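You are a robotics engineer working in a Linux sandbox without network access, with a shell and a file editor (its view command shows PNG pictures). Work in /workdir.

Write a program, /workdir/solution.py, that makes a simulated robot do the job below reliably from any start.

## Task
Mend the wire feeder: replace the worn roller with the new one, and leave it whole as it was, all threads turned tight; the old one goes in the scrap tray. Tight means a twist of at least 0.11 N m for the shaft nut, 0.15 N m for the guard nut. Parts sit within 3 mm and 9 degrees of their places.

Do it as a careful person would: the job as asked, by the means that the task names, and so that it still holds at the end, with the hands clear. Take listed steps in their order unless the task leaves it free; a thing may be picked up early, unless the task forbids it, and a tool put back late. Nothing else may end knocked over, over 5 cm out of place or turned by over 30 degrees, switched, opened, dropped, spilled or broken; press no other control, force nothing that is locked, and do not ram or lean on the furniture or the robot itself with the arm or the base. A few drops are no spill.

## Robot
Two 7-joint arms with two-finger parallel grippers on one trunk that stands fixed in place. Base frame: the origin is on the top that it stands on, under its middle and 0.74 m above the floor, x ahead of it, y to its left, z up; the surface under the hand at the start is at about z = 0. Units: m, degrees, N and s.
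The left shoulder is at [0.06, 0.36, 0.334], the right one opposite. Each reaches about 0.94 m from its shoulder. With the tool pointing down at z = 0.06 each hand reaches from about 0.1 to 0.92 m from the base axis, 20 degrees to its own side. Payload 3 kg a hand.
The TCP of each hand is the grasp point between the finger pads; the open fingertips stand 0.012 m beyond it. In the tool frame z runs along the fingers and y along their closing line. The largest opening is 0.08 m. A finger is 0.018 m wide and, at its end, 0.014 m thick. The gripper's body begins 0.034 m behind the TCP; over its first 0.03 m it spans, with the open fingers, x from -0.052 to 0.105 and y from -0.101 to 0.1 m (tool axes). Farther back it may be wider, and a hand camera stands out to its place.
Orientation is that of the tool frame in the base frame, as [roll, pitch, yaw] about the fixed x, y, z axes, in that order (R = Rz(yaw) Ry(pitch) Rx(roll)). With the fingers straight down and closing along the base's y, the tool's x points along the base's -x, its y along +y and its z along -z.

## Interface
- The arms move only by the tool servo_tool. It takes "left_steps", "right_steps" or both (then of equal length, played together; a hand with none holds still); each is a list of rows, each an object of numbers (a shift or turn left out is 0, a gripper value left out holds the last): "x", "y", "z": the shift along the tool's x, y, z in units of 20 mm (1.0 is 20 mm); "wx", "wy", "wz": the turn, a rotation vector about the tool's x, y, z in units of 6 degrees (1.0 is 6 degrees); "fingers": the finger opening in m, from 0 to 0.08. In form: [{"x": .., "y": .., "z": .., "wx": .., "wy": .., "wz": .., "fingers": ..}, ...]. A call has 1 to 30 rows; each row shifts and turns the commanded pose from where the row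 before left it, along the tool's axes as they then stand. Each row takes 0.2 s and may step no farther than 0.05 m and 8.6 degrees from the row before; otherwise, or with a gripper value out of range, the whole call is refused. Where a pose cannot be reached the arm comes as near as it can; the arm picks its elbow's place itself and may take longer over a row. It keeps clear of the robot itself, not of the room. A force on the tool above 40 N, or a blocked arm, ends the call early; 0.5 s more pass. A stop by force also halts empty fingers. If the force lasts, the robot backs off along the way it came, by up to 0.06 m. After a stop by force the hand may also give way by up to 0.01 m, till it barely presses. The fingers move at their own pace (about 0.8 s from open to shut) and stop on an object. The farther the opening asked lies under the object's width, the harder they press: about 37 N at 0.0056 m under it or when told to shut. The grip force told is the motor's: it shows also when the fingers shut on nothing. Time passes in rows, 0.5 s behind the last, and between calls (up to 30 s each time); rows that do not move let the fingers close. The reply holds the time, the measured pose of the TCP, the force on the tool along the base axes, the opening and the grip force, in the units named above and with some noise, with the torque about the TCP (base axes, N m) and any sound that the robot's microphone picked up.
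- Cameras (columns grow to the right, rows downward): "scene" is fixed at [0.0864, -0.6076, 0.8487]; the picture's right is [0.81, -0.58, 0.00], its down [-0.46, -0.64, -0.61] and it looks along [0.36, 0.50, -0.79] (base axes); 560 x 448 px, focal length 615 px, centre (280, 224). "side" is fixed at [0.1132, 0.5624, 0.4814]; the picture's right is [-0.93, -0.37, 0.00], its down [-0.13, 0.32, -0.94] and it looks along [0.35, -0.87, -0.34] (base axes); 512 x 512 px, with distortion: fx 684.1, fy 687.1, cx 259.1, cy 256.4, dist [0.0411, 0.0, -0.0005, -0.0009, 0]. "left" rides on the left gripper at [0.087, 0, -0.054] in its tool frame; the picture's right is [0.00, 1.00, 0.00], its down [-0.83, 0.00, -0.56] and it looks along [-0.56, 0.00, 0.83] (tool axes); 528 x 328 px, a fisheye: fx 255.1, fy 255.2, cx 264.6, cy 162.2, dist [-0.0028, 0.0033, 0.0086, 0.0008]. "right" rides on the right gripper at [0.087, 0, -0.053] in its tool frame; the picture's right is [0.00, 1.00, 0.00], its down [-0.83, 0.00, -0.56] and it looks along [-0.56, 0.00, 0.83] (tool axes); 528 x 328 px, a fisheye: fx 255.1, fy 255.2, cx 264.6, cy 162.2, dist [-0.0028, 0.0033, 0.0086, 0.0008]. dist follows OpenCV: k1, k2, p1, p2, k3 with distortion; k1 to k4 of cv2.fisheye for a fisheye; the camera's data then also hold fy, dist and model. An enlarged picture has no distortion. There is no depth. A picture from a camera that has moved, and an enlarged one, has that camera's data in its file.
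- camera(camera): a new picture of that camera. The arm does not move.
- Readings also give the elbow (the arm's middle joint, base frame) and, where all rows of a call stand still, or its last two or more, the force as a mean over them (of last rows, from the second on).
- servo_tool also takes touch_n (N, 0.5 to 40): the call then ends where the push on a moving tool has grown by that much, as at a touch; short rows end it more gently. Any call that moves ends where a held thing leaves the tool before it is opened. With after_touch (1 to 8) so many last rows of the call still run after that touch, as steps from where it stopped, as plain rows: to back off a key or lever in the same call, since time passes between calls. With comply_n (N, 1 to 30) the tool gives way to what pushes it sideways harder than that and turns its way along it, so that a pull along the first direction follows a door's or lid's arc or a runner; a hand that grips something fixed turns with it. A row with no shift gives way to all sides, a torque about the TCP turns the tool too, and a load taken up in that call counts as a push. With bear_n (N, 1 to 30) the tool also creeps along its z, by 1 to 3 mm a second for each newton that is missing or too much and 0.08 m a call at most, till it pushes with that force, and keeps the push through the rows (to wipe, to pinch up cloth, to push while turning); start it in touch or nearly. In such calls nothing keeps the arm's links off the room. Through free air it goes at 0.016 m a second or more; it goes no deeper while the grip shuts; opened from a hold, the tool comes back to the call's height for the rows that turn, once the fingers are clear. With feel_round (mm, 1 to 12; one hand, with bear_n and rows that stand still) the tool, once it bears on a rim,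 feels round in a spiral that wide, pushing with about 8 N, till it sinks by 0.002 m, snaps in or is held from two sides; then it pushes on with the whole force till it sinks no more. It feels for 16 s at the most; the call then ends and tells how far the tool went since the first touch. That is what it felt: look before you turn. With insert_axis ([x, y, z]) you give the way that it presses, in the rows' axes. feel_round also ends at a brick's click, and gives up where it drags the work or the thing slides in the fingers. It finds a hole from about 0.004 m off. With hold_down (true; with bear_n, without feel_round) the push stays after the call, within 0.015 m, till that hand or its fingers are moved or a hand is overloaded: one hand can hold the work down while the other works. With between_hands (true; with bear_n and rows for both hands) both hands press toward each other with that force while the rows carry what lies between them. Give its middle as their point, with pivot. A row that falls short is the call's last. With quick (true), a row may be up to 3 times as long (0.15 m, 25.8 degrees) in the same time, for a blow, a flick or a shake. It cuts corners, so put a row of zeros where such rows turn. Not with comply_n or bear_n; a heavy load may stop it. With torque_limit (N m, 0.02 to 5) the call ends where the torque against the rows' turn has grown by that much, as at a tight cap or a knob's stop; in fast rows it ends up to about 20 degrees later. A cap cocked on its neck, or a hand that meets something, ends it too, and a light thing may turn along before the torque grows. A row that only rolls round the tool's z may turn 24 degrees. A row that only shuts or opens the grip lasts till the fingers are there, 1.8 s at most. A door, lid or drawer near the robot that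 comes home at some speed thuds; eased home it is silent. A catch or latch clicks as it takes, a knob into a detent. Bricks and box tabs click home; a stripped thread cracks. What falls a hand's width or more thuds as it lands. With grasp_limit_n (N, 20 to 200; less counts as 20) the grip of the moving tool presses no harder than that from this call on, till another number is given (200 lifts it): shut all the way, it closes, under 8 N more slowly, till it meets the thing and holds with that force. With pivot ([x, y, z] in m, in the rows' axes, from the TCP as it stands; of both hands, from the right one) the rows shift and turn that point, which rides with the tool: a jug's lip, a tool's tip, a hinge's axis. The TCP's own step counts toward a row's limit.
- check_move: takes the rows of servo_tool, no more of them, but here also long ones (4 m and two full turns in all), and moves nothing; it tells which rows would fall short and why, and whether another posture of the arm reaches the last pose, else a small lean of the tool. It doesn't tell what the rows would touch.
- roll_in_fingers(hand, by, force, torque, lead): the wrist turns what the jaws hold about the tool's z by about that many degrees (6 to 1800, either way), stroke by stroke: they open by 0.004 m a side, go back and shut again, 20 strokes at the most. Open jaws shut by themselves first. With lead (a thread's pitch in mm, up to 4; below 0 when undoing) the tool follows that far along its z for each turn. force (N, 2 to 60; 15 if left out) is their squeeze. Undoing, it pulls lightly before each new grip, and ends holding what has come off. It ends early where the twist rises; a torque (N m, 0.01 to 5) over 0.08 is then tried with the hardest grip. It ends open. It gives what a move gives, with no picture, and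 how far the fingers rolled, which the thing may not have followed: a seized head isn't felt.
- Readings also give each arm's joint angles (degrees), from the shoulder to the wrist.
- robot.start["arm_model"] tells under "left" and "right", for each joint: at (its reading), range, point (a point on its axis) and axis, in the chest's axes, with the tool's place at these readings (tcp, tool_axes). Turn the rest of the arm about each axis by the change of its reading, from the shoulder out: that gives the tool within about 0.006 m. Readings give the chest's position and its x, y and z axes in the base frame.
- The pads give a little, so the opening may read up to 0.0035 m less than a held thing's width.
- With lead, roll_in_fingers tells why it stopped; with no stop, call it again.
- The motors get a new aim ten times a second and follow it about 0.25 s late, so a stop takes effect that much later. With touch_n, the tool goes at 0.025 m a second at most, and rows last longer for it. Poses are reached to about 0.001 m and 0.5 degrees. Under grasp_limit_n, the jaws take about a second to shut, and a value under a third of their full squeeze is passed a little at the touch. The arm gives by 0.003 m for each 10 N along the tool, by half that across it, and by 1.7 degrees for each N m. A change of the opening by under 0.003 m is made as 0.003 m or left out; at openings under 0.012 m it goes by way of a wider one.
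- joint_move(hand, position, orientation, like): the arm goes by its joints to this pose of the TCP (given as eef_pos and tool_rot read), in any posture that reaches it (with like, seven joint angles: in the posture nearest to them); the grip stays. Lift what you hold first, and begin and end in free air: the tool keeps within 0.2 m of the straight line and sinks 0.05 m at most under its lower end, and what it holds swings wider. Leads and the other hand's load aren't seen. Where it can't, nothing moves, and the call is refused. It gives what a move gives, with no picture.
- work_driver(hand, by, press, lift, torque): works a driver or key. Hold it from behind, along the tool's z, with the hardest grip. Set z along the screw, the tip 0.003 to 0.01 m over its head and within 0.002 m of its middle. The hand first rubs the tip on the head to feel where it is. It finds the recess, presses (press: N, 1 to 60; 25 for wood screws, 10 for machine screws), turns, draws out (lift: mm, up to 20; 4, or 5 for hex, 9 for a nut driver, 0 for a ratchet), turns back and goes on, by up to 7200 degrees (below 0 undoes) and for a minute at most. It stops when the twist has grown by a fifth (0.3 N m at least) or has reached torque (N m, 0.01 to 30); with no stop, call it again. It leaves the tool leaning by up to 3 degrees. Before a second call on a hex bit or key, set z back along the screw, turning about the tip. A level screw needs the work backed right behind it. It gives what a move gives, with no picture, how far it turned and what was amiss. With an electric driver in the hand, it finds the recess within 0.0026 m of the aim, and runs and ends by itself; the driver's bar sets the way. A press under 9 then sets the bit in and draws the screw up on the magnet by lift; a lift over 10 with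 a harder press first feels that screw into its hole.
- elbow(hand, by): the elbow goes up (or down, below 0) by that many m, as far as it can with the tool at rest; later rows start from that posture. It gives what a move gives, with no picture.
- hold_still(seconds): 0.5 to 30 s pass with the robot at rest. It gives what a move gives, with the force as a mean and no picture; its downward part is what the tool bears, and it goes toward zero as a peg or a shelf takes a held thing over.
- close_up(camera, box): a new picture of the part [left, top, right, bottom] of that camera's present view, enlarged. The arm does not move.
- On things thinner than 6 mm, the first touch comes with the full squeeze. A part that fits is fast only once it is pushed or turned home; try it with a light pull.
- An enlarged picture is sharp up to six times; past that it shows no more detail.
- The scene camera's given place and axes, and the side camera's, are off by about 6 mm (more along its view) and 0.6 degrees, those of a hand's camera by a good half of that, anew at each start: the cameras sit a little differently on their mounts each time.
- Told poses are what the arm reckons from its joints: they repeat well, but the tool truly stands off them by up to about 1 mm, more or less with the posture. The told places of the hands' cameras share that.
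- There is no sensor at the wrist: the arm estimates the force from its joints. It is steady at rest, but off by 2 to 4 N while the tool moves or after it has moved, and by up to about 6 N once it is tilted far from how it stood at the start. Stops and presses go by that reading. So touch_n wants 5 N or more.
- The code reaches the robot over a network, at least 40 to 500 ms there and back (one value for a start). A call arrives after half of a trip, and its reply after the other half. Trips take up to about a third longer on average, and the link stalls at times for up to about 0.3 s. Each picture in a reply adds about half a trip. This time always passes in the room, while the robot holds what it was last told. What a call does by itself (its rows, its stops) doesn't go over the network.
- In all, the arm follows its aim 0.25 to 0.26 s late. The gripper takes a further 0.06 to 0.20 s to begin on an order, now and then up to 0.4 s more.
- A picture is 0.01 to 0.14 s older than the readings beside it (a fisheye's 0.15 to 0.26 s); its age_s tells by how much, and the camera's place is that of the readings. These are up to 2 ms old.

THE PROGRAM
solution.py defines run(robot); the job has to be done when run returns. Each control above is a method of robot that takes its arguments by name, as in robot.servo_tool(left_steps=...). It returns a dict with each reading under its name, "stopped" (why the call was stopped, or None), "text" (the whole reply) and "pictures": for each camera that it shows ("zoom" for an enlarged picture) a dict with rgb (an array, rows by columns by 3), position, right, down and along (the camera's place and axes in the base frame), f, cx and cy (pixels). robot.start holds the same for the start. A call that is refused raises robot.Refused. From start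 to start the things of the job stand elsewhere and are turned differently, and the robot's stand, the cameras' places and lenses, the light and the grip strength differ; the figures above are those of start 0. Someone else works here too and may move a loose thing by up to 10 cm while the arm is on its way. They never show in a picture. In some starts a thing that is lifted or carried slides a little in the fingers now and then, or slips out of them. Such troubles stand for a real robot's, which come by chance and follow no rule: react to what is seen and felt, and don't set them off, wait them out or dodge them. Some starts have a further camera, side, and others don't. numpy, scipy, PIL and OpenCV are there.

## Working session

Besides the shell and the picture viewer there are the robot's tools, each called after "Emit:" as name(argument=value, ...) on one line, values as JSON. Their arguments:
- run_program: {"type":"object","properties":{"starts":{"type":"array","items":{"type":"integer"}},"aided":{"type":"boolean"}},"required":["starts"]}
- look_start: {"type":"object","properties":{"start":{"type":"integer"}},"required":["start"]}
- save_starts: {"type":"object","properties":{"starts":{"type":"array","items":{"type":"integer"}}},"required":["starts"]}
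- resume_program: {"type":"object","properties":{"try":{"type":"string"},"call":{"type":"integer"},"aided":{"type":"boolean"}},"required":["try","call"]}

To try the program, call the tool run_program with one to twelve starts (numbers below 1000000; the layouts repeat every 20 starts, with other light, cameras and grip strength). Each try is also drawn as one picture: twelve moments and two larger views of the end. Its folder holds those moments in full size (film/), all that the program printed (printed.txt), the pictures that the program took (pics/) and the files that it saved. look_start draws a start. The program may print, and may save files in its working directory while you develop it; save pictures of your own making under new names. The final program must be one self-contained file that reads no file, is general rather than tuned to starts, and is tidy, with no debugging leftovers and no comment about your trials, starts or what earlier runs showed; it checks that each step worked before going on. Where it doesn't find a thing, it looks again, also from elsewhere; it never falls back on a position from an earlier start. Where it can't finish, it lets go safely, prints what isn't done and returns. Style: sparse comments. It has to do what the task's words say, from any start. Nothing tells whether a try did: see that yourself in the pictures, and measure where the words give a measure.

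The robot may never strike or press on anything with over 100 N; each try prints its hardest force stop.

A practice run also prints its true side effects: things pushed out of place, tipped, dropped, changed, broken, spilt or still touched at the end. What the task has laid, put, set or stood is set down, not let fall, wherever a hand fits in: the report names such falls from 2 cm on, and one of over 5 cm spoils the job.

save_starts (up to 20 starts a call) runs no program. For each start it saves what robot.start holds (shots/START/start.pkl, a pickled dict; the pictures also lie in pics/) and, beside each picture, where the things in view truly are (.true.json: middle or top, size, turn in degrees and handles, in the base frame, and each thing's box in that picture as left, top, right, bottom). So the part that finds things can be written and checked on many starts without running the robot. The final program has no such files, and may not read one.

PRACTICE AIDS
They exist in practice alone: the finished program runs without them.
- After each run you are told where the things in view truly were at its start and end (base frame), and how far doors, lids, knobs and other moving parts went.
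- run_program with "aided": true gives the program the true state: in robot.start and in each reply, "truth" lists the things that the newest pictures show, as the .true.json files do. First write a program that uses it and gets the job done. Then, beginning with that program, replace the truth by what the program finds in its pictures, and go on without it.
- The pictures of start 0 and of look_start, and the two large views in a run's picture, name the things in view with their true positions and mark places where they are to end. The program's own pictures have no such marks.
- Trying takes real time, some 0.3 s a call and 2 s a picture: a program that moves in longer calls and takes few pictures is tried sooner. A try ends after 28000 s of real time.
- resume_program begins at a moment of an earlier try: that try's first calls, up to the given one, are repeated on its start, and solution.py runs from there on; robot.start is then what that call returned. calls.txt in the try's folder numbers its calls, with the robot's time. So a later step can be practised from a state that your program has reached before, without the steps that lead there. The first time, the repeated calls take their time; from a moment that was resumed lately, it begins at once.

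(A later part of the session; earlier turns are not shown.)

```bash
cd /workdir; ls; ls dev; wc -l dev/*.py solution.py; ls runs | tail -15
```

```text
__pycache__
dev
dev_bak1
lst.py
m1.png
m2.png
pics
runs
shots
solution.py
start0
a_head.py
b_view.py
c_find.py
d_part.py
e_arm.py
ed.py
f_room.py
g_job.py
kin.py
lg.sh
lib.py
lm.py
mk.sh
mont.py
old
t
x_drops.py
x_rest.py
x_stress.py
x_t.py
x_yoke.py
y_drop.py
z_dbg.py
   130 dev/a_head.py
    90 dev/b_view.py
   222 dev/c_find.py
   108 dev/d_part.py
   214 dev/e_arm.py
    15 dev/ed.py
   121 dev/f_room.py
   690 dev/g_job.py
    53 dev/kin.py
    92 dev/lib.py
    13 dev/lm.py
    14 dev/mont.py
    35 dev/x_drops.py
    23 dev/x_rest.py
    33 dev/x_stress.py
    15 dev/x_t.py
    15 dev/x_yoke.py
    30 dev/y_drop.py
    96 dev/z_dbg.py
  1701 solution.py
  3710 total
046_start291
046_start292
046_start297
047_start300
047_start301
047_start302
047_start303
047_start309
047_start311
047_start312
047_start313
047_start315
047_start316
047_start318
047_start319
```

```bash
cd /workdir; cat dev/a_head.py dev/b_view.py
```

```text
"""Replaces the wire feeder's worn roller. The left hand works; the right one holds the yoke."""
import heapq
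from contextlib import suppress
from functools import cached_property, lru_cache
from itertools import product

import cv2
import numpy as np
from scipy.ndimage import distance_transform_edt, gaussian_filter1d
from scipy.optimize import least_squares
from scipy.spatial import ConvexHull
from scipy.spatial.transform import Rotation

DOWN = np.diag([-1.0, 1.0, -1.0])
UP = np.array([0.0, 0.0, 1.0])
EYE = np.array([0.087, 0.0, -0.0535])
GAZE = np.array([-0.5613, 0.0, 0.8276])
PINCH = 0.006
TRAVEL = 0.17
LOW = 0.024
LEANS = (-28, 48)
GRIP = 40
STROKE = 240
PULL = 0.004
THREAD = 0.006
LEAD = 0.001

WORK = (0.35, -0.15)
CELL = 0.004
SHIFTS = ((0, 0, 0), (0.03, -0.06, 0.04), (0.0, 0.07, 0.04))
OVERVIEWS = (((0.22, -0.15, 0.33), 0), ((0.33, 0.0, 0.33), -90), ((0.38, -0.15, 0.33), -180))
REST = {'left': ((0.40, 0.36, 0.42), -90), 'right': ((0.30, -0.62, 0.38), 0)}
TRAY = (0.055, 0.045)

# The feeder's measures, from the foot of its shaft, with y toward the spool.
DECK = 0.0453
CASE = ((0.012, 0.0555), (0.0635, 0.1335))
PLATE = ((0.012, -0.0049), (0.0496, 0.0645))
SPOOL = (0.012, 0.13)
GATE = -0.0815
FITTINGS = [  # centre, half sides, rounding, top
    (CASE[0], (0.011, 0.155), 0.0, 0.008),
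    (SPOOL, (0, 0), 0.049, 0.091), (SPOOL, (0, 0), 0.016, 0.107),
    ((0, 0), (0, 0), 0.009, 0.049), ((0, 0), (0.004, 0.004), 0.0, 0.063), ((0, 0), (0, 0), 0.003, 0.083),
    ((0, -0.048), (0, 0), 0.003, 0.111), ((0, 0.048), (0, 0), 0.003, 0.104)]
for way in (-1, 1):
    FITTINGS += [((0, 0.048 * way), (0, 0), 0.006, 0.095), ((0.035, 0.026 * way), (0, 0), 0.003, 0.063),
                 ((0.0195, 0.058 * way), (0.006, 0.005), 0.0, 0.063), ((0.0195, 0.036 * way), (0, 0.018), 0.002, 0.059)]


class Slipped(Exception):
    """The part isn't in the fingers."""


class Stuck(Exception):
    """A step can't be done."""


class OutOfReach(Stuck):
    """A step can't be done with this arm."""


def turn(axis, deg):
    return Rotation.from_euler(axis, deg, degrees=True).as_matrix()


def facing(yaw, pitch=0.0):
    """Tool pointing down; a pitch above 0 lifts the camera's side."""
    return turn('z', yaw) @ turn('y', pitch) @ DOWN


def wrap(a, period=360.0):
    return (a + period / 2) % period - period / 2


def heading(R):
    return wrap(np.degrees(np.arctan2(R[1, 1], R[0, 1])) - 90)


def pitch_of(R):
    return np.degrees(np.arctan2(R[2, 0], -R[2, 2]))


def tilt_of(R):
    return np.degrees(np.arccos(np.clip(R[2, 2], -1, 1)))


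def angle(A, B):
    return np.degrees(Rotation.from_matrix(A.T @ B).magnitude())


def at(p, z):
    return np.array([p[0], p[1], z], float)


def apart(a, b):
    return np.linalg.norm(np.asarray(a)[..., :2] - np.asarray(b)[:2], axis=-1)


def ramp(v, lo, hi):
    return np.clip((v - lo) / (hi - lo), 0, 1)


def grid(centre, half, res, z):
    t = np.arange(-round(half / res), round(half / res) + 1) * res
    return np.stack(np.broadcast_arrays(centre[0] + t[:, None], centre[1] + t, z), -1)


def slab(points, centre, half, yaw=0.0):
    """Level distance to a rectangle, below 0 inside it."""
    c, s = np.cos(np.radians(yaw)), np.sin(np.radians(yaw))
    x, y = points[..., 0] - centre[0], points[..., 1] - centre[1]
    u, v = np.abs(c * x + s * y) - half[0], np.abs(c * y - s * x) - half[1]
    return np.hypot(np.maximum(u, 0), np.maximum(v, 0)) + np.minimum(np.maximum(u, v), 0)


def sphere(n):
    """Directions spread evenly."""
    k = np.arange(n)
    z = 1 - (2 * k + 1) / n
    return np.c_[np.sqrt(1 - z * z)[:, None] * np.c_[np.cos(2.39996 * k), np.sin(2.39996 * k)], z].astype(np.float32)


MAP = grid(WORK, 0.5, CELL, 0.0)
SIGHTS = sphere(300)


def on_map(layer, points, corner=MAP[0, 0], res=CELL):
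    cell = np.clip(((points[..., :2] - corner[:2]) / res + 0.5).astype(int), 0, len(layer) - 1)
    return layer[cell[..., 0], cell[..., 1]]


def tones(rgb):
    """Redness, blueness and brightness of colours that are given against the table's."""
    r, g, b = np.moveaxis(rgb + 0.03, -1, 0)
    return np.log(r / g), np.log(b / g), rgb.mean(-1)


class View:
    """A hand camera's picture; fix is the camera's shift and turn on its mount, in tool axes."""

    def __init__(self, pic, tool, opening, fix, white):
        self.pic, self.tool, self.opening = pic, tool, opening
        self.rgb = (pic['rgb'] / white).astype(np.float32)
        self.mount(fix)

    def mount(self, fix):
        told = np.array([self.pic['right'], self.pic['down'], self.pic['along']]).T
        self.p = np.array(self.pic['position']) + self.tool @ fix[:3]
        self.R = Rotation.from_rotvec(self.tool @ fix[3:]).as_matrix() @ told

    def project(self, points):
        pic = self.pic
        x, y, z = np.moveaxis((points - self.p) @ self.R, -1, 0)
        if pic.get('model') == 'fisheye':
            r = np.hypot(x, y) + 1e-9
            a = np.minimum(np.arctan2(r, z), 1.3)
            k = a * np.polyval([*pic['dist'][::-1], 1], a * a) / r
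        else:
            k = 1 / np.maximum(z, 1e-3)
        return np.stack([pic['cx'] + pic['f'] * k * x, pic['cy'] + pic.get('fy', pic['f']) * k * y], -1)

    def behind_hand(self, points):
        d = (points - self.p) @ self.tool
        hidden = d @ GAZE < 0.52 * np.linalg.norm(d, axis=-1)
        for x in (0.011, -0.011):
            k = (x - EYE[0]) / np.minimum(d[..., 0], -1e-6)
            y, z = np.abs(k * d[..., 1]) - self.opening / 2, EYE[2] + k * d[..., 2]
            hidden |= (z < 0.016) & (y > -0.003) & (y < 0.035) | (z < -0.026)
        return hidden

    def sample(self, points):
        """The colours at a grid of points, and which of the points are in sight."""
        uv = self.project(points).astype(np.float32)
        h, w = self.rgb.shape[:2]
        seen = (uv > 1).all(-1) & (uv < [w - 2, h - 2]).all(-1) & ~self.behind_hand(points)
        return cv2.remap(self.rgb, uv, None, cv2.INTER_LINEAR), seen

    def trace(self, points, normals, reach, tone):
        """Where the tone rises most steeply along each normal, and by how much it does."""
        t = np.linspace(-reach, reach, 61)
        rgb, seen = self.sample(points[:, None] + t[:, None] * normals[:, None])
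        rise = gaussian_filter1d(tone(rgb), 2.0, axis=1, order=1, mode='nearest')
        row, k = np.arange(len(points)), rise[:, 1:-1].argmax(1) + 1
        a, b, c = rise[row, k - 1], rise[row, k], rise[row, k + 1]
        shift = t[k] + (t[1] - t[0]) * np.clip((c - a) / (2 * (2 * b - a - c) + 1e-9), -1, 1)
        return points + shift[:, None] * normals, 5 * b * seen.all(1)

    @cached_property
    def slopes(self):
        """The picture's slopes down and across, without those of soft shadows, in tenths of its grain."""
        image = self.rgb @ np.float32([[1 / 3, 0.4, 0.25], [1 / 3, -0.4, 0.25], [1 / 3, 0, -0.5]])
        fine, broad = (np.array(np.gradient(cv2.GaussianBlur(image, (0, 0), s), axis=(0, 1))) for s in (1.3, 5.2))
        slope = np.hypot(*fine) + 1e-9
        crisp = np.maximum(slope - 0.7 * np.hypot(*broad), 0)
        grain = max(np.percentile(slope.max(-1), 30), 0.001)
        return np.take_along_axis(fine * crisp / slope, crisp.argmax(-1)[None, ..., None], -1)[..., 0] * 10 / grain

    @cached_property
    def edges(self):
        """How many pixels it is to the nearest edge, for each of eight directions."""
        dy, dx = self.slopes
        edge = cv2.Canny(dx.astype(np.int16), dy.astype(np.int16), 22, 40, L2gradient=True) > 0
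        way = np.degrees(np.arctan2(dx, -dy))
        far = np.float32([distance_transform_edt(~edge | (np.abs(wrap(way - 22.5 * k, 180)) > 22)) for k in range(8)])
        far[:, [0, -1]] = far[:, :, [0, -1]] = 1000
        return far

    def misses(self, part, feet, turns):
        """For each of many poses, how far the points of the part's outline lie from edges that run their way."""
        A = (turns.transpose(0, 2, 1) @ self.R).astype(np.float32)
        b = ((feet - self.p) @ self.R).astype(np.float32)[:, None]
        points, tangents = part.outlines[:, (-(A * b).sum(-1) @ SIGHTS.T).argmax(1)] @ A
        points += b
        depth, f = points[..., 2], np.float32(self.pic['f'])
        x, y = points[..., 0] / depth, points[..., 1] / depth
        way = np.arctan2(tangents[..., 1] - y * tangents[..., 2], tangents[..., 0] - x * tangents[..., 2])
        u = np.clip((f * x + (self.pic['cx'] + 0.5)).astype(int), 0, self.rgb.shape[1] - 1)
        v = np.clip((f * y + (self.pic['cy'] + 0.5)).astype(int), 0, self.rgb.shape[0] - 1)
        return self.edges[(way * (8 / np.pi) + 8.5).astype(int) % 8, v, u] * depth / f
```

```bash
cd /workdir; cat dev/c_find.py dev/d_part.py
```

```text
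def yellow(rgb):
    red, blue, _ = tones(rgb)
    return ramp(-blue, 0.3, 0.6) * ramp(red, 0.62, 0.45) * ramp(red, -0.1, 0.05)


def green(rgb):
    return ramp(-tones(rgb)[0], 0.15, 0.35)


def crimson(rgb):
    red, blue, _ = tones(rgb)
    return ramp(red + blue, 0.3, 0.7) * ramp(red, 0.2, 0.5)


def rust(rgb):
    red, blue, _ = tones(rgb)
    return ramp(red, 0.15, 0.35) * ramp(blue, -0.7, -0.5)


def black(rgb):
    """Dark, or slate blue where it mirrors the light."""
    red, blue, light = tones(rgb)
    dark = ramp(light + 0.5 * np.maximum(np.abs(red), -blue), 0.48, 0.28)
    return np.maximum(dark, ramp(blue, 0.05, 0.13) * ramp(light, 1.15, 0.95))


def steel(rgb):
    red, blue, light = tones(rgb)
    return ramp(blue, 0.04, 0.12) * ramp(light, 0.42, 0.62)


def grey(rgb):
    red, blue, _ = tones(rgb)
    return ramp(np.maximum(np.abs(red), -blue), 0.3, 0.15)


def blend(views, points, tone, unseen=0.0):
    total, count = 0.0, 0
    for view in views:
        rgb, seen = view.sample(points)
        total, count = total + tone(rgb) * seen, count + seen
    return np.where(count > 0, total / np.maximum(count, 1), unseen).astype(np.float32)


def share(mask):
    return (mask / max(mask.sum(), 1)).astype(np.float32)


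def best_match(image, points, stencils, allowed=1.0):
    """Score, place and key of the best among (key, stencil) pairs."""
    best = (-np.inf, None, None)
    for key, stencil in stencils:
        score = cv2.filter2D(image, -1, stencil, borderType=cv2.BORDER_CONSTANT) * allowed
        cell = np.unravel_index(score.argmax(), score.shape)
        if score[cell] > best[0]:
            best = (float(score[cell]), points[cell], key)
    return best


def find_feeder(views):
    """Score, foot of the shaft and heading of the feeder, roughly."""
    points, local = grid(WORK, 0.42, 0.004, DECK), grid((0, 0), 0.2, 0.004, 0)

    def stencil(yaw):
        q = local @ turn('z', yaw)
        box, deck = slab(q, *CASE), slab(q, *PLATE)
        spool = np.linalg.norm(q[..., :2] - SPOOL, axis=-1)
        frame = (box < 0) & (deck > 0) & (spool > 0.055)
        return share(frame) - 0.5 * share(deck < 0) - 0.25 * share(spool < 0.035) - 0.25 * share((box > 0) & (box < 0.025))

    image = blend(views, points, yellow)
    yaw = best_match(image, points, ((a, stencil(a)) for a in range(-180, 180, 6)))[2]
    score, p, yaw = best_match(image, points, ((a, stencil(a)) for a in range(yaw - 5, yaw + 6)))
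    return score, at(p, 0), yaw


def fit_deck(views, shaft, yaw, fix):
    """Fits the feeder's place and the camera's mount to the deck's edges; gives the share that fits."""
    centre, half = np.array(PLATE[0]), np.array(PLATE[1])
    normals = np.repeat([[1, 0], [-1, 0], [0, 1], [0, -1]], 24, axis=0)
    along = np.tile(np.linspace(-0.9, 0.9, 24), 4)[:, None] * normals[:, ::-1]
    rim = np.c_[centre + half * (normals + along), np.full(96, DECK)]
    normals = np.c_[normals, np.zeros(96)]
    x = np.r_[shaft[:2], np.radians(yaw), fix]
    pose = lambda x: (at(x, 0), turn('z', np.degrees(x[2])))

    def misses(x):
        p, R = pose(x)
        out = []
        for view, rays, used in sights:
            view.mount(x[3:])
            d = rays @ view.R.T
            hit = view.p + d * ((DECK - view.p[2]) / d[:, 2:])
            out.append((((hit - p) @ R - rim[used]) * normals[used]).sum(1))
        return np.concatenate(out)

    for reach, noise in ((0.011, 0.004), (0.008, 0.002), (0.005, 0.0007), (0.003, 0.0003)):
        p, R = pose(x)
        sights = []
        for view in views:
            view.mount(x[3:])
            found, step = view.trace(p + rim @ R.T, normals @ R.T, reach, lambda c: c[..., 1] - c[..., 2] / 1.17)
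            used = step > 0.04
            sights.append((view, ((found - view.p) @ view.R)[used], used))
        soften = lambda e: np.sign(e) * np.sqrt(np.log1p(e * e))
        prior = [0.003] * 3 + [0.006] * 3
        x = least_squares(lambda x: np.r_[0.5 * soften(misses(x) / noise), x[3:] / prior], x, x_scale=0.001).x
    return (np.abs(misses(x)) < 0.001).sum() / (96 * len(views)), at(x, 0), np.degrees(x[2]), x[3:]


def find_tray(views, near, span):
    points, local = grid(near, span + 0.08, 0.002, 0.022), grid((0, 0), 0.09, 0.002, 0)

    def stencil(yaw):
        d = slab(local, (0, 0), TRAY, yaw)
        return share(d < 0) - 0.5 * share((d > 0) & (d < 0.015))

    score, p, yaw = best_match(blend(views, points, green, 0.3), points, ((a, stencil(a)) for a in range(0, 180, 4)))
    return score, at(p, 0), yaw


def table_map(views):
    """Which cells of the map show bare table in at least one of the views."""
    bare = np.zeros(MAP.shape[:2], np.uint8)
    for view in views:
        rgb, seen = view.sample(MAP)
        red, blue, light = tones(cv2.GaussianBlur(rgb, (0, 0), 1.0))
        plain = seen & (np.abs(red) < 0.07) & (blue < 0.07) & (blue > -0.12) & (light > 0.45)
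        bare |= cv2.morphologyEx(plain.astype(np.uint8), cv2.MORPH_OPEN, np.ones((5, 5), np.uint8))
    _, labels, stats, _ = cv2.connectedComponentsWithStats(bare, connectivity=4)
    return labels == 1 + stats[1:, cv2.CC_STAT_AREA].argmax()


def change_map(before, after):
    """How thickly new edges lie in each cell of the map."""
    points, total, count = MAP + UP * 0.012, 0.0, 0
    for old, new in zip(before, after):
        fresh = np.hypot(*new.slopes) > 25 + 1.4 * cv2.dilate(np.hypot(*old.slopes), np.ones((5, 5)))
        fresh = cv2.GaussianBlur(np.float32(fresh), (0, 0), 2)
        seen = new.sample(points)[1]
        total, count = total + seen * cv2.remap(fresh, np.float32(new.project(points)), None, cv2.INTER_LINEAR), count + seen
    return cv2.GaussianBlur(total / np.maximum(count, 1) ** 0.7, (0, 0), 1.8)


def shadow(view, solids, centre, half, res):
    """Which cells of a level grid the solids cover, as the view sees them."""
    n = round(half / res)
    mask = np.zeros((2 * n + 1, 2 * n + 1), np.uint8)
    for solid in solids:
        q = view.p + (solid - view.p) * ((centre[2] - view.p[2]) / (solid[:, 2:] - view.p[2]))
        corners = np.round(((q - centre)[:, 1::-1] / res + n) * 16).astype(np.int32)
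        cv2.fillConvexPoly(mask, cv2.convexHull(corners), 1, shift=4)
    return mask > 0


def match_outline(view, part, near, span, turns, res, allowed=None):
    """Score, foot and turn of the upright part where its colour fills its outline best."""
    centre = near + UP * part.height / 2
    half = part.reach + 0.006
    points = grid(centre, span + half, res, centre[2])

    def stencil(R):
        mask = shadow(view, [near + solid @ R.T for solid in part.opaque], centre, half, res)
        return share(mask) - share(~mask & (distance_transform_edt(~mask) * res < 0.003))

    allowed = (apart(points, near) <= span) & (True if allowed is None else allowed(points))
    image = blend([view], points, part.tone, 0.4)
    score, p, R = best_match(image, points, ((R, stencil(R)) for R in turns), allowed)
    return score, at(p, near[2]), R


def match_square(view, top, span):
    """Contrast, middle and heading of a roller's square hole."""
    points, local = grid(top, span + 0.012, 0.0002, top[2]), grid((0, 0), 0.011, 0.0002, 0)

    def stencil(yaw):
        d = slab(local, (0, 0), (0.0045, 0.0045), yaw)
        return share((d < 0) & (d > -0.0025)) - share((d > 0) & (d < 0.0025))

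    image = blend([view], points, lambda rgb: -np.log(rgb.mean(-1) + 0.1))
    level = np.median(image[apart(points, top) < 0.015])
    image = ramp(image - level, 0.1, 0.45).astype(np.float32)
    allowed = apart(points, top) <= span
    yaw = best_match(image, points, ((a, stencil(a)) for a in range(0, 90, 6)), allowed)[2]
    return best_match(image, points, ((a, stencil(a)) for a in range(yaw - 5, yaw + 6)), allowed)


def fit_pose(views, part, near, span, relief):
    """Score, foot and turn of the part, lying any way round, where its edges fit those in the views best."""
    rng = np.random.default_rng(0)
    middle = UP * part.height / 2
    corners = np.concatenate([s if len(s) == 8 else s.reshape(-1, 2, 3)[::3].reshape(-1, 3) for s in part.solids]) - middle
    body, size = np.r_[corners, corners / 2], np.linalg.norm(corners, axis=1).max()
    ground = grid(near, span + size + 0.02, 0.001, 0)
    heights = relief(ground)

    def score(c, R, slack):
        fit = np.mean([1 - np.minimum(view.misses(part, c - R @ middle, R) / slack, 1) ** 2 for view in views], axis=(0, 2))
        points = c[:, None] + body @ R.transpose(0, 2, 1)
        sunk = on_map(heights, points, ground[0, 0], 0.001) - points[..., 2]
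        afloat = ramp(-sunk.max(1), 0.002, 0.006) * (c[:, 2] < DECK)
        return fit - 1.5 * ramp(sunk, 0.001, slack + 0.004).mean(1) - 0.2 * afloat

    n = int(60000 * max(1.0, span / 0.02) ** 1.6)
    c, R = near + rng.uniform(-span, span, (n, 3)), Rotation.from_quat(rng.normal(size=(n, 4))).as_matrix()
    R[::8] = turn('z', rng.uniform(0, 360, (len(R[::8]), 1)))
    floor = np.minimum(on_map(heights, c, ground[0, 0], 0.001), DECK)
    c[:, 2] = floor - (R[:, 2] @ corners.T).min(1) + np.maximum(0, rng.uniform(-1, 1, n)) * (0.01 + 1.2 * floor)
    for slack, n in ((0.005, 3000), (0.004, 1500), (0.003, 600), (0.002, 200), (0.0013, 80), (0.001, 30)):
        s = np.concatenate([score(c[i:i + 3000], R[i:i + 3000], slack) for i in range(0, len(c), 3000)])
        best = np.argsort(-s)[:n]
        c, R, s = c[best], R[best], s[best]
        for _ in range(12 if n > 500 else 40):
            shift, swing = slack * rng.uniform(0.1, 0.6, (n, 1)) * rng.normal(size=(2, n, 3))
            c2, R2 = c + shift, Rotation.from_rotvec(1.5 * swing / size).as_matrix() @ R
            s2 = score(c2, R2, slack)
            gain = s2 > s
            c[gain], R[gain], s[gain] = c2[gain], R2[gain], s2[gain]
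    k = s.argmax()
    return s[k], c[k] - R[k] @ middle, R[k]


def drum(radius, lo, hi, x=0.0, y=0.0):
    a = np.radians(np.arange(0, 360, 15))
    return np.array([(x + radius * np.cos(k), y + radius * np.sin(k), z) for k in a for z in (lo, hi)])


def block(x, y, lo, hi):
    return np.array([(i, j, z) for i, j in ((x, y), (-x, y), (-x, -y), (x, -y)) for z in (lo, hi)])


class Part:
    """A part and where it is. Its frame stands at its foot; the jaws pinch it at its waist."""

    def __init__(self, name, solids, tone, width, waist, seat, tip, period=1, plan=None, tight=None, clear=()):
        self.name, self.tone, self.width, self.waist = name, tone, width, waist
        self.opaque, self.solids = solids, [*solids, *clear]
        self.seat, self.tip, self.period, self.plan, self.tight = np.array(seat, float), tip, period, plan, tight
        self.points = np.concatenate(self.solids)
        self.height = self.points[:, 2].max()
        self.radius = apart(self.points, (0, 0)).max()
        self.reach = np.linalg.norm(np.concatenate(solids), axis=1).max()
        self.hand_yaw = 0 if plan and width > plan[1] else -90
        self.sides = plan and (self.hand_yaw, self.hand_yaw + 180)
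        self.state, self.p, self.R = 'seated', None, np.eye(3)
        self.offset = self.twist = None

    def lift(self, R):
        """How far the foot lies over the lowest point."""
        return 0.0 if R[2, 2] > 0.999 else -(self.points @ R[2]).min()

    def middle(self):
        return self.p + self.R[:, 2] * self.waist

    def lay(self, p, R):
        """Notes a loose part's pose; one that's alike at both ends is taken with its upper end as its top."""
        if len(self.solids) == 1 and R[2, 2] < 0:
            p, R = p + R[:, 2] * self.height, R @ turn('x', 180)
        self.state, self.p, self.R = 'loose', p, R

    def stands(self):
        return self.state == 'loose' and self.R[2, 2] > 0.99999 and self.p[2] < 0.005

    @cached_property
    def wires(self):
        """Points along all edges, their tangents, and the outward normals of those on a drum's side."""
        out = []
        for solid in self.solids:
            for i, a in enumerate(solid):
                for b, side in ((solid[i - 2], False), (solid[i - 1], True))[:1 + i % 2]:
                    n = int(np.ceil(np.linalg.norm(b - a) / 0.002))
                    radial = at(a - solid.mean(0), 0) * (side and len(solid) > 8)
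                    out += [(a + (k + 0.5) * (b - a) / n, (b - a) / n, radial / (apart(radial, (0, 0)) + 1e-9)) for k in range(n)]
        return np.array(out).transpose(1, 0, 2)

    @cached_property
    def outlines(self):
        """For each of the SIGHTS, points and tangents spread evenly over the edges that show."""
        points, tangents, normals = self.wires
        hulls = [ConvexHull(solid).equations for solid in self.opaque]
        out = []
        for d in SIGHTS:
            shows = np.abs(normals @ d) <= 0.131 * apart(d, (0, 0))
            for faces in hulls:
                rate = faces[:, :3] @ d + 1e-9
                t = -(points @ faces[:, :3].T + faces[:, 3] + 0.0002) / rate
                shows &= t[:, rate > 0].min(1) < np.maximum(t[:, rate < 0].max(1), 0)
            length = np.cumsum(shows * np.linalg.norm(np.cross(tangents, d), axis=1))
            k = np.searchsorted(length, (np.arange(48) + 0.5) / 48 * length[-1])
            out.append((points[k], tangents[k]))
        return np.float32(out).swapaxes(0, 1)


def make_parts():
    roller = [drum(0.019, 0, 0.016)]
    yoke = [block(0.015, 0.035, 0.023, 0.031), drum(0.01, 0.007, 0.016, 0.002),
            drum(0.0055, 0, 0.023, 0.008, 0.026), drum(0.0055, 0, 0.023, 0.008, -0.026)]
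    return (
        Part('guard nut', [drum(0.0068, 0, 0.007), drum(0.0118, 0.007, 0.019)], yellow, 0.0235, 0.0138,
             (0, -0.048, 0.099), 0.111, tight=0.15),
        Part('guard', [block(0.007, 0.014, 0.004, 0.022)], black, 0.0133, 0.015,
             (0, 0, 0.095), 0.111, 180, (0.028, 0.06), clear=[block(0.028, 0.06, 0, 0.004)]),
        Part('yoke', yoke, steel, 0.0693, 0.029, (0.027, 0, 0.045), 0.069, 180, (0.015, 0.035)),
        Part('shaft nut', [drum(0.0068, 0, 0.006), drum(0.0113, 0.006, 0.018)], crimson, 0.0226, 0.013,
             (0, 0, 0.073), 0.083, tight=0.11),
        Part('collar', [drum(0.0078, 0, 0.008)], black, 0.0148, 0.0075, (0, 0, 0.065), 0.083),
        Part('worn roller', roller, rust, 0.0374, 0.013, (0, 0, 0.049), 0.083),
        Part('new roller', roller, steel, 0.0374, 0.013, (0, 0, 0.049), 0.083, 90))


def panel(x0, x1, y, depth, step=0.006):
    xs, ys = (np.linspace(a, b, int(np.ceil((b - a) / step)) + 1) for a, b in ((x0, x1), (-y, y)))
    return np.array([(i, j, -depth) for i in xs for j in ys])


PALM = np.concatenate([
    panel(-0.024, 0.024, 0.102, 0.034), panel(-0.031, 0.031, 0.102, 0.04, 0.009), panel(-0.035, 0.035, 0.102, 0.058, 0.011),
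    panel(-0.036, 0.036, 0.102, 0.078, 0.012), panel(-0.036, 0.036, 0.102, 0.1, 0.012),
    panel(-0.055, 0, 0.021, 0.045), panel(0.073, 0.108, 0.019, 0.051), panel(-0.055, 0.11, 0.021, 0.066, 0.011),
    *(drum(0.055 + 0.012 * (depth > 0.15), -depth, -depth - 0.012) for depth in np.arange(0.1, 0.26, 0.024))])


@lru_cache
def hand_shape(opening):
    fingers = [(x, way * (opening / 2 + k * np.interp(depth, (0.008, 0.034), (0.0145, 0.027))), -depth)
               for depth in np.arange(-0.012, 0.034, 0.0075) for x in np.linspace(-0.009, 0.009, 5)
               for k in (0, 0.25, 0.5, 0.75, 1) for way in (-1, 1)]
    return np.concatenate([fingers, PALM])
```

```bash
cd /workdir; cat dev/e_arm.py dev/f_room.py
```

```text
def rows_of(poses):
    rows = []
    for (a, A), (b, B) in zip(poses, poses[1:]):
        shift, spin = A.T @ (b - a) / 0.02, Rotation.from_matrix(A.T @ B).as_rotvec(degrees=True) / 6
        rows.append(dict(zip(('x', 'y', 'z', 'wx', 'wy', 'wz'), map(float, [*shift, *spin]))))
    return rows


class Arm:
    def __init__(self, robot, side, room):
        self.robot, self.side, self.room = robot, side, room
        model = robot.start['arm_model'][side]
        chest = np.array(robot.start['chest axes']).T
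        self.base = np.array(robot.start['chest position']) + chest @ model['point'][0]
        room.robot_body.append((self.base, (0, 0), 0, 0.1, 0.4))
        self.wrist_middle = np.mean(model['range'][6])
        self.shoulder_sense = np.sign((chest @ model['axis'][0])[2])
        self.wrist_sense = np.sign((chest @ model['axis'][6])[2])
        self.lens = robot.start['pictures'][side]
        self.fix, self.white, self.load = np.zeros(6), None, None
        self.read(robot.start)
        self.sync()

    def read(self, reply):
        get = lambda name: np.array(reply[self.side + '_' + name], float)
        self.stopped = reply['stopped']
        self.p, self.R = get('eef_pos'), turn('xyz', get('tool_rot'))
        self.force, self.torque = get('ft_force'), get('wrist_torque')
        self.width, self.q = float(get('grip_width')), get('joint angles')

    def sync(self):
        self.aim_p, self.aim_R = self.p.copy(), self.R.copy()

    def bearing(self, p):
        return np.degrees(np.arctan2(p[1] - self.base[1], p[0] - self.base[0]))

    def wrist_for(self, p, R):
        """The last joint's angle at a pose, with the elbow up."""
        return self.wrist_middle + wrap(self.wrist_sense * (heading(R) - self.bearing(p)) - self.wrist_middle)

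    def easy_yaw(self, p):
        return self.bearing(p) + self.wrist_sense * self.wrist_middle

    def course(self, start, end, step, rate):
        """Poses along a straight line, turning the way that the wrist has room for."""
        (p0, R0), (p, R) = start, end
        swing = wrap(heading(R) - heading(R0))
        if abs(swing) > 45:
            wrist = self.wrist_sense * (self.wrist_for(p, R) - self.wrist_for(p0, R0))
            swing += 360 * round((wrist + wrap(self.bearing(p) - self.bearing(p0)) - swing) / 360)
        rest = Rotation.from_matrix(R0.T @ turn('z', -swing) @ R).as_rotvec()
        whole = abs(swing) + np.degrees(np.linalg.norm(rest))
        n = int(max(1, np.ceil(np.linalg.norm(p - p0) / step), np.ceil(whole / rate)))
        return [(p0 + (p - p0) * k, turn('z', swing * k) @ R0 @ Rotation.from_rotvec(rest * k).as_matrix())
                for k in np.linspace(0, 1, n + 1)]

    def reaches(self, *poses):
        way = [(self.aim_p, self.aim_R), *poses]
        rows = [row for a, b in zip(way, way[1:]) for row in rows_of(self.course(a, b, 0.15, 40))]
        return 'fall short' not in self.robot.check_move(**{self.side + '_steps': rows})['text']

    def servo(self, rows, **how):
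        self.read(self.robot.servo_tool(**{self.side + '_steps': rows}, **how))
        if self.stopped:
            self.sync()
        self.check_load()

    def check_load(self):
        part = self.load
        if part and not self.holds(part):
            part.state, part.p = 'lost', self.p + self.R @ part.offset
            self.sync()
            self.grip(part.width + 0.008)
            raise Slipped(part)

    def holds(self, part):
        return abs(self.width - part.width) < 0.003

    def go(self, p, R=None, step=0.04, fingers=None, **how):
        end = np.array(p, float), self.aim_R if R is None else R
        return self.follow(self.course((self.aim_p, self.aim_R), end, step, 8.0), fingers, **how)

    def follow(self, poses, fingers=None, **how):
        """Tells whether the hand got to the last of the poses."""
        rows, (p, R) = rows_of(poses), poses[-1]
        if fingers is not None:
            rows[0]['fingers'] = float(fingers)
        for i in range(0, len(rows), 30):
            self.servo(rows[i:i + 30], **how)
            if self.stopped:
                return False
        if np.linalg.norm(self.p - p) > 0.006 or angle(self.R, R) > 3:
            self.sync()
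            return False
        # Half of what a free move misses by is taken for drift of the commanded pose.
        trust = 0.0 if how else 0.5
        self.aim_p = p + trust * (self.p - p)
        self.aim_R = R @ Rotation.from_rotvec(trust * Rotation.from_matrix(R.T @ self.R).as_rotvec()).as_matrix()
        return True

    def creep(self, z, step=0.002, touch=5, way=UP):
        """Down or up to a height or to a touch; tells whether it touched. Only a touch that repeats counts."""
        sense = np.sign(z - self.p[2])
        for _ in range(8):
            was = self.p[2]
            if self.go(self.aim_p + way * (z - self.aim_p[2]) / way[2], step=step, touch_n=touch):
                return False
            if sense * (self.p[2] - was) < 0.0008:
                break
            step = min(step, 0.002)
        return True

    def rise(self, z=TRAVEL):
        if self.p[2] < z - 0.005:
            self.go(at(self.aim_p, z), step=0.02)

    def detour(self, a, b):
        """A corner that keeps the way between two places off the arm's own base, where that's needed."""
        if apart(a, b) < 0.15 or apart(np.linspace(a, b, 20)[4:-4], self.base).min() > 0.3:
            return []
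        return [self.base + turn('z', (self.bearing(a) + self.bearing(b)) / 2) @ [0.39, 0, 0]]

    def hover(self, p, R, fingers=None):
        """Over a place by way of free air, with the elbow up."""
        corners = [*self.detour(self.p, p), p]
        z = self.room.headroom(self.p, *corners)
        self.rise(z)
        there = all(self.go(at(q, max(p[2], z)), R, fingers=fingers) for q in corners)
        if not there or abs(self.q[2]) > 35:
            self.rise(z + 0.05)
            there = self.swing_to(at(p, max(p[2], z + 0.05)), R) or there
        return there and (self.aim_p[2] < max(p[2], TRAVEL) + 0.003 or self.go(at(p, max(p[2], TRAVEL)), R))

    def carry(self, p, R):
        """Takes the load over a place, no higher than the things on the way call for."""
        if self.p[2] > 2 * TRAVEL:
            self.hover(self.room.brink(p, self.p), self.aim_R)
        part, z = self.load, self.aim_p[2]
        corners = self.room.gates(self.p, p) or self.detour(self.p, p)
        corners = np.array([at(q, z) for q in (self.aim_p, *corners, p)])
        marks = np.cumsum([0, *np.linalg.norm(np.diff(corners, axis=0), axis=1)])
        turns = [S for _, S in self.course((corners[0], self.aim_R), (corners[-1], R), 0.002, 2.0)]
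        s = np.linspace(0, marks[-1], len(turns))
        way = np.transpose([np.interp(s, marks, c) for c in corners.T])
        body = np.concatenate([part.wires[0, ::2] * [k, k, 1] for k in (1, 0.66, 0.33)])
        shape = np.r_[hand_shape(part.width), part.offset + body @ part.twist.T]
        points = way[:, None] + shape @ np.swapaxes(turns, 1, 2)
        need = (on_map(self.room.airspace(), points) - points[..., 2]).max(1)
        need[[0, -1]] = np.maximum(need[[0, -1]], (0, p[2] - z))
        way[:, 2] += (need - 1.5 * np.abs(s[:, None] - s)).max(1)
        if way[:, 2].max() > max(TRAVEL + 0.02, p[2], z) + 0.001:
            return self.hover(p, R)
        poses = self.course((self.aim_p, self.aim_R), (way[0], self.aim_R), 0.015, 8.0)
        for k, (q, S) in enumerate(zip(way, turns)):
            if k == len(way) - 1 or np.linalg.norm(q - poses[-1][0]) > 0.013 or angle(S, poses[-1][1]) > 6:
                poses.append((q, S))
        return self.follow(poses) and abs(self.q[2]) < 50 or self.hover(p, R)

    def swing_to(self, p, R):
        like = [self.shoulder_sense * self.bearing(p), 15, 0, 125, 0, 35, self.wrist_for(p, R)]
        try:
            self.read(self.robot.joint_move(
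                hand=self.side, position=p.tolist(), like=[float(a) for a in like],
                orientation=Rotation.from_matrix(R).as_euler('xyz', degrees=True).tolist()))
        except self.robot.Refused:
            return False
        self.sync()
        self.check_load()
        return self.go(p, R)

    def grip(self, opening=0.0):
        if opening:
            self.load = None
        self.servo([{'fingers': float(min(opening, 0.08))}], grasp_limit_n=GRIP)

    def roll(self, by, push=0.0):
        """Pushes along the tool, then turns it clockwise as seen from above."""
        n = int(abs(by) // 24 + 1)
        self.aim_p, self.aim_R = self.aim_p + push * self.aim_R[:, 2], self.aim_R @ turn('z', by)
        self.servo([{'z': push / 0.02}] * bool(push) + [{'wz': float(by) / n / 6}] * n)

    def wind(self, phase, push=0.0):
        """Rolls to a heading that is counted from the middle of the wrist's range."""
        self.roll(wrap(heading(self.aim_R) - self.easy_yaw(self.p)) - phase, push)

    def wait(self, seconds):
        self.read(self.robot.hold_still(seconds=seconds))
        self.check_load()

    def look(self, target=None, radius=None):
        """A new picture, enlarged around a target where one is given."""
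        self.wait(0.5)
        if target is None:
            pic = self.robot.camera(camera=self.side)['pictures'][self.side]
        else:
            d = self.R.T @ (target - self.p) - EYE
            x, y, z = d[1], d @ np.cross(GAZE, [0, 1, 0]), d @ GAZE
            k = self.lens['f'] * np.arctan2(np.hypot(x, y), z) / max(np.hypot(x, y), 1e-9)
            h, w = self.lens['rgb'].shape[:2]
            half = np.clip(self.lens['f'] * np.arctan(radius / np.linalg.norm(d)), 44, h / 2 - 1)
            u, v = np.clip([self.lens['cx'] + k * x, self.lens['cy'] + k * y], half, [w - half, h - half])
            box = [float(a) for a in (u - half, v - half, u + half, v + half)]
            pic = self.robot.close_up(camera=self.side, box=box)['pictures']['zoom']
        return View(pic, self.R, self.width, self.fix, np.ones(3) if self.white is None else self.white)

    def stand_by(self):
        p, yaw = REST[self.side]
        p, R = np.array(p), facing(yaw)
        if self.load and self.p[2] < TRAVEL:
            self.carry(self.room.brink(self.p, p) - UP * 0.09, self.aim_R)
        if np.linalg.norm(self.p - p) > 0.01:
            self.hover(p, R)


class Room:
    """What is known to stand where, as upright prisms and a map of the rest."""

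    def __init__(self, parts):
        self.parts = parts
        self.robot_body = [((0, 0), (0, 0), 0, 0.06, 1.0)]
        self.skyline = np.full(MAP.shape[:2], TRAVEL)
        self.shaft = self.yaw = self.tray = self.tray_yaw = self.table = self.unknown = None

    def on_feeder(self, p):
        return self.shaft + turn('z', self.yaw) @ np.r_[p, 0][:3]

    def off_feeder(self, points):
        return slab(points, self.on_feeder(CASE[0]), CASE[1], self.yaw)

    def hides(self, eye, points):
        """Whether the feeder stands between an eye and the points."""
        crossing = lambda z: points + (eye - points) * (z - points[..., 2:]) / (eye[2] - points[..., 2:])
        spool = [apart(crossing(z), self.on_feeder(SPOOL)) < 0.055 for z in (0.07, 0.091)]
        return (self.off_feeder(crossing(DECK)) < 0) | spool[0] | spool[1]

    def off_tray(self, points):
        return slab(points, self.tray, TRAY, self.tray_yaw)

    def chart(self, bare):
        """Whatever hides the table is taken to rise steeply from its outline."""
        known = (self.off_feeder(MAP) < 0.03) | (self.off_tray(MAP) < 0.025)
        other = cv2.morphologyEx((~bare & ~known).astype(np.uint8), cv2.MORPH_OPEN, np.ones((15, 15), np.uint8)) > 0
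        self.table = distance_transform_edt(~other) * CELL
        beyond_edge = MAP[..., 1] < np.percentile(MAP[bare][:, 1], 0.5)
        self.unknown = np.minimum(1.85 * CELL * distance_transform_edt(other & ~beyond_edge), 0.28)
        widen = lambda r: cv2.dilate(self.unknown, cv2.getStructuringElement(cv2.MORPH_ELLIPSE, (2 * int(r / CELL) + 1,) * 2))
        self.skyline = np.maximum(TRAVEL, np.maximum(widen(0.125) - 0.02, widen(0.06) + 0.04))

    def headroom(self, *corners):
        """The height at which the hand can travel and turn along a way."""
        return on_map(self.skyline, np.linspace(corners[:-1], corners[1:], 30)).max()

    def gates(self, a, b):
        """Corners that take a load the short way on or off the feeder, over the open side of its deck."""
        corners = []
        for p, q in ((a, b), (b, a)):
            x, y, _ = (p - self.shaft) @ turn('z', self.yaw)
            beyond = (q - self.shaft) @ turn('z', self.yaw)[:, 0] > CASE[0][0] + CASE[1][0]
            if self.off_feeder(p) < 0 < self.off_feeder(q) and x < 0.01 and not beyond:
                corners.append(self.on_feeder((GATE, y)))
        return corners

    def brink(self, a, b):
        """The last place well over the table on the way from a to b, at travelling height."""
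        way = np.linspace(a, b, 40)
        return at(way[max(np.argmin([*(on_map(self.table, way) > 0.07), False]) - 1, 0)], TRAVEL)

    def prisms(self, skip):
        out = [(self.on_feeder(c), half, self.yaw, r, top) for c, half, r, top in FITTINGS] + self.robot_body
        out.append((self.tray, TRAY, self.tray_yaw, 0.0, 0.002))
        for k in range(4):
            yaw, (a, b) = self.tray_yaw + 90 * k, TRAY[::-1] if k % 2 else TRAY
            out.append((self.tray + turn('z', yaw) @ [a - 0.0015, 0, 0], (0.0015, b), yaw, 0.0, 0.031))
        for part in self.parts:
            if part is skip or part.state in ('held', 'lost'):
                continue
            for solid in part.solids:
                points = part.p + solid @ part.R.T
                centre, sides, yaw = cv2.minAreaRect(np.float32(points[:, :2] * 1000))
                half = np.array(sides) / 2000
                r = half.min() * (len(solid) > 8 and abs(part.R[2, 2]) > 0.9)
                out.append((np.array(centre) / 1000, half - r, yaw, r, points[:, 2].max()))
        return out

    def relief(self, points, skip, margin):
        """The height of whatever stands within a margin of each point."""
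        top = DECK * (self.off_feeder(points) < margin)
        for c, half, yaw, r, z in self.prisms(skip):
            top = np.maximum(top, z * (slab(points, c, half, yaw) < r + margin))
        return top

    def airspace(self):
        """A map of how low a carried part may pass."""
        unknown = cv2.dilate(self.unknown, np.ones((7, 7)))
        return np.maximum(np.maximum(self.relief(MAP, None, 0.013), unknown), LOW) + 0.008

    def gap(self, points, prisms):
        """How near the points come to anything; a level floor may be neared more closely."""
        z = points[:, 2]
        gaps = [5 * z, np.maximum(self.off_feeder(points), 5 * (z - DECK))]
        height = on_map(self.unknown, points)
        gaps.append(np.where(height > 0, (z - height) / 2, 1))
        gaps += [np.maximum(slab(points, c, half, yaw) - r, z - top) for c, half, yaw, r, top in prisms]
        return min(g.min() for g in gaps)

    def floor(self, p):
        return DECK if self.off_feeder(p) < 0 else 0.004 if self.off_tray(p) < 0 else 0.0

    def free_spots(self, arms, part):
        """Places on the bare table to set a part down, with its heading there, the best first."""
        free = np.minimum(self.table, self.off_feeder(MAP))
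        for c, half, yaw, r, _ in self.prisms(part):
            free = np.minimum(free, slab(MAP, c, half, yaw) - r)
        points = MAP[::2, ::2].reshape(-1, 3)
        over = lambda v: np.maximum(v, 0)
        way = np.linspace(self.on_feeder((GATE, 0)), points, 12)
        cost = 0.12 * apart(points, self.shaft) + over(0.02 - self.off_feeder(way)).max(0)
        cost += 0.5 * over(0.012 - on_map(free, way)).max(0)
        cost += sum(over(apart(points, arm.base) - 0.62) + over(0.33 - apart(points, arm.base)) for arm in arms)
        cost += sum(over(r + 0.13 - apart(points, c)) for c, _, _, r, _ in self.robot_body) + over(0.175 - points[:, 0])
        found = []
        for yaw in (self.yaw, self.yaw + 90) if part.plan else (self.yaw,):
            width, length = part.plan or (part.radius, part.radius)
            spine = points + np.linspace(-1, 1, 3)[:, None, None] * (turn('z', yaw) @ [0, length - width, 0])
            space = on_map(free, spine).min(0) - width + 0.012 * bool(part.plan)
            total = cost + 2 * over(0.04 - space) + over(0.09 - self.off_feeder(spine).min(0))
            total[space < 0.018] = np.inf
            for _ in range(8):
                k = total.argmin()
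                if np.isfinite(total[k]):
                    found.append((total[k], points[k], yaw))
                total[apart(points, points[k]) < 0.025] = np.inf
        return [spot[1:] for spot in sorted(found, key=lambda spot: spot[0])]
```

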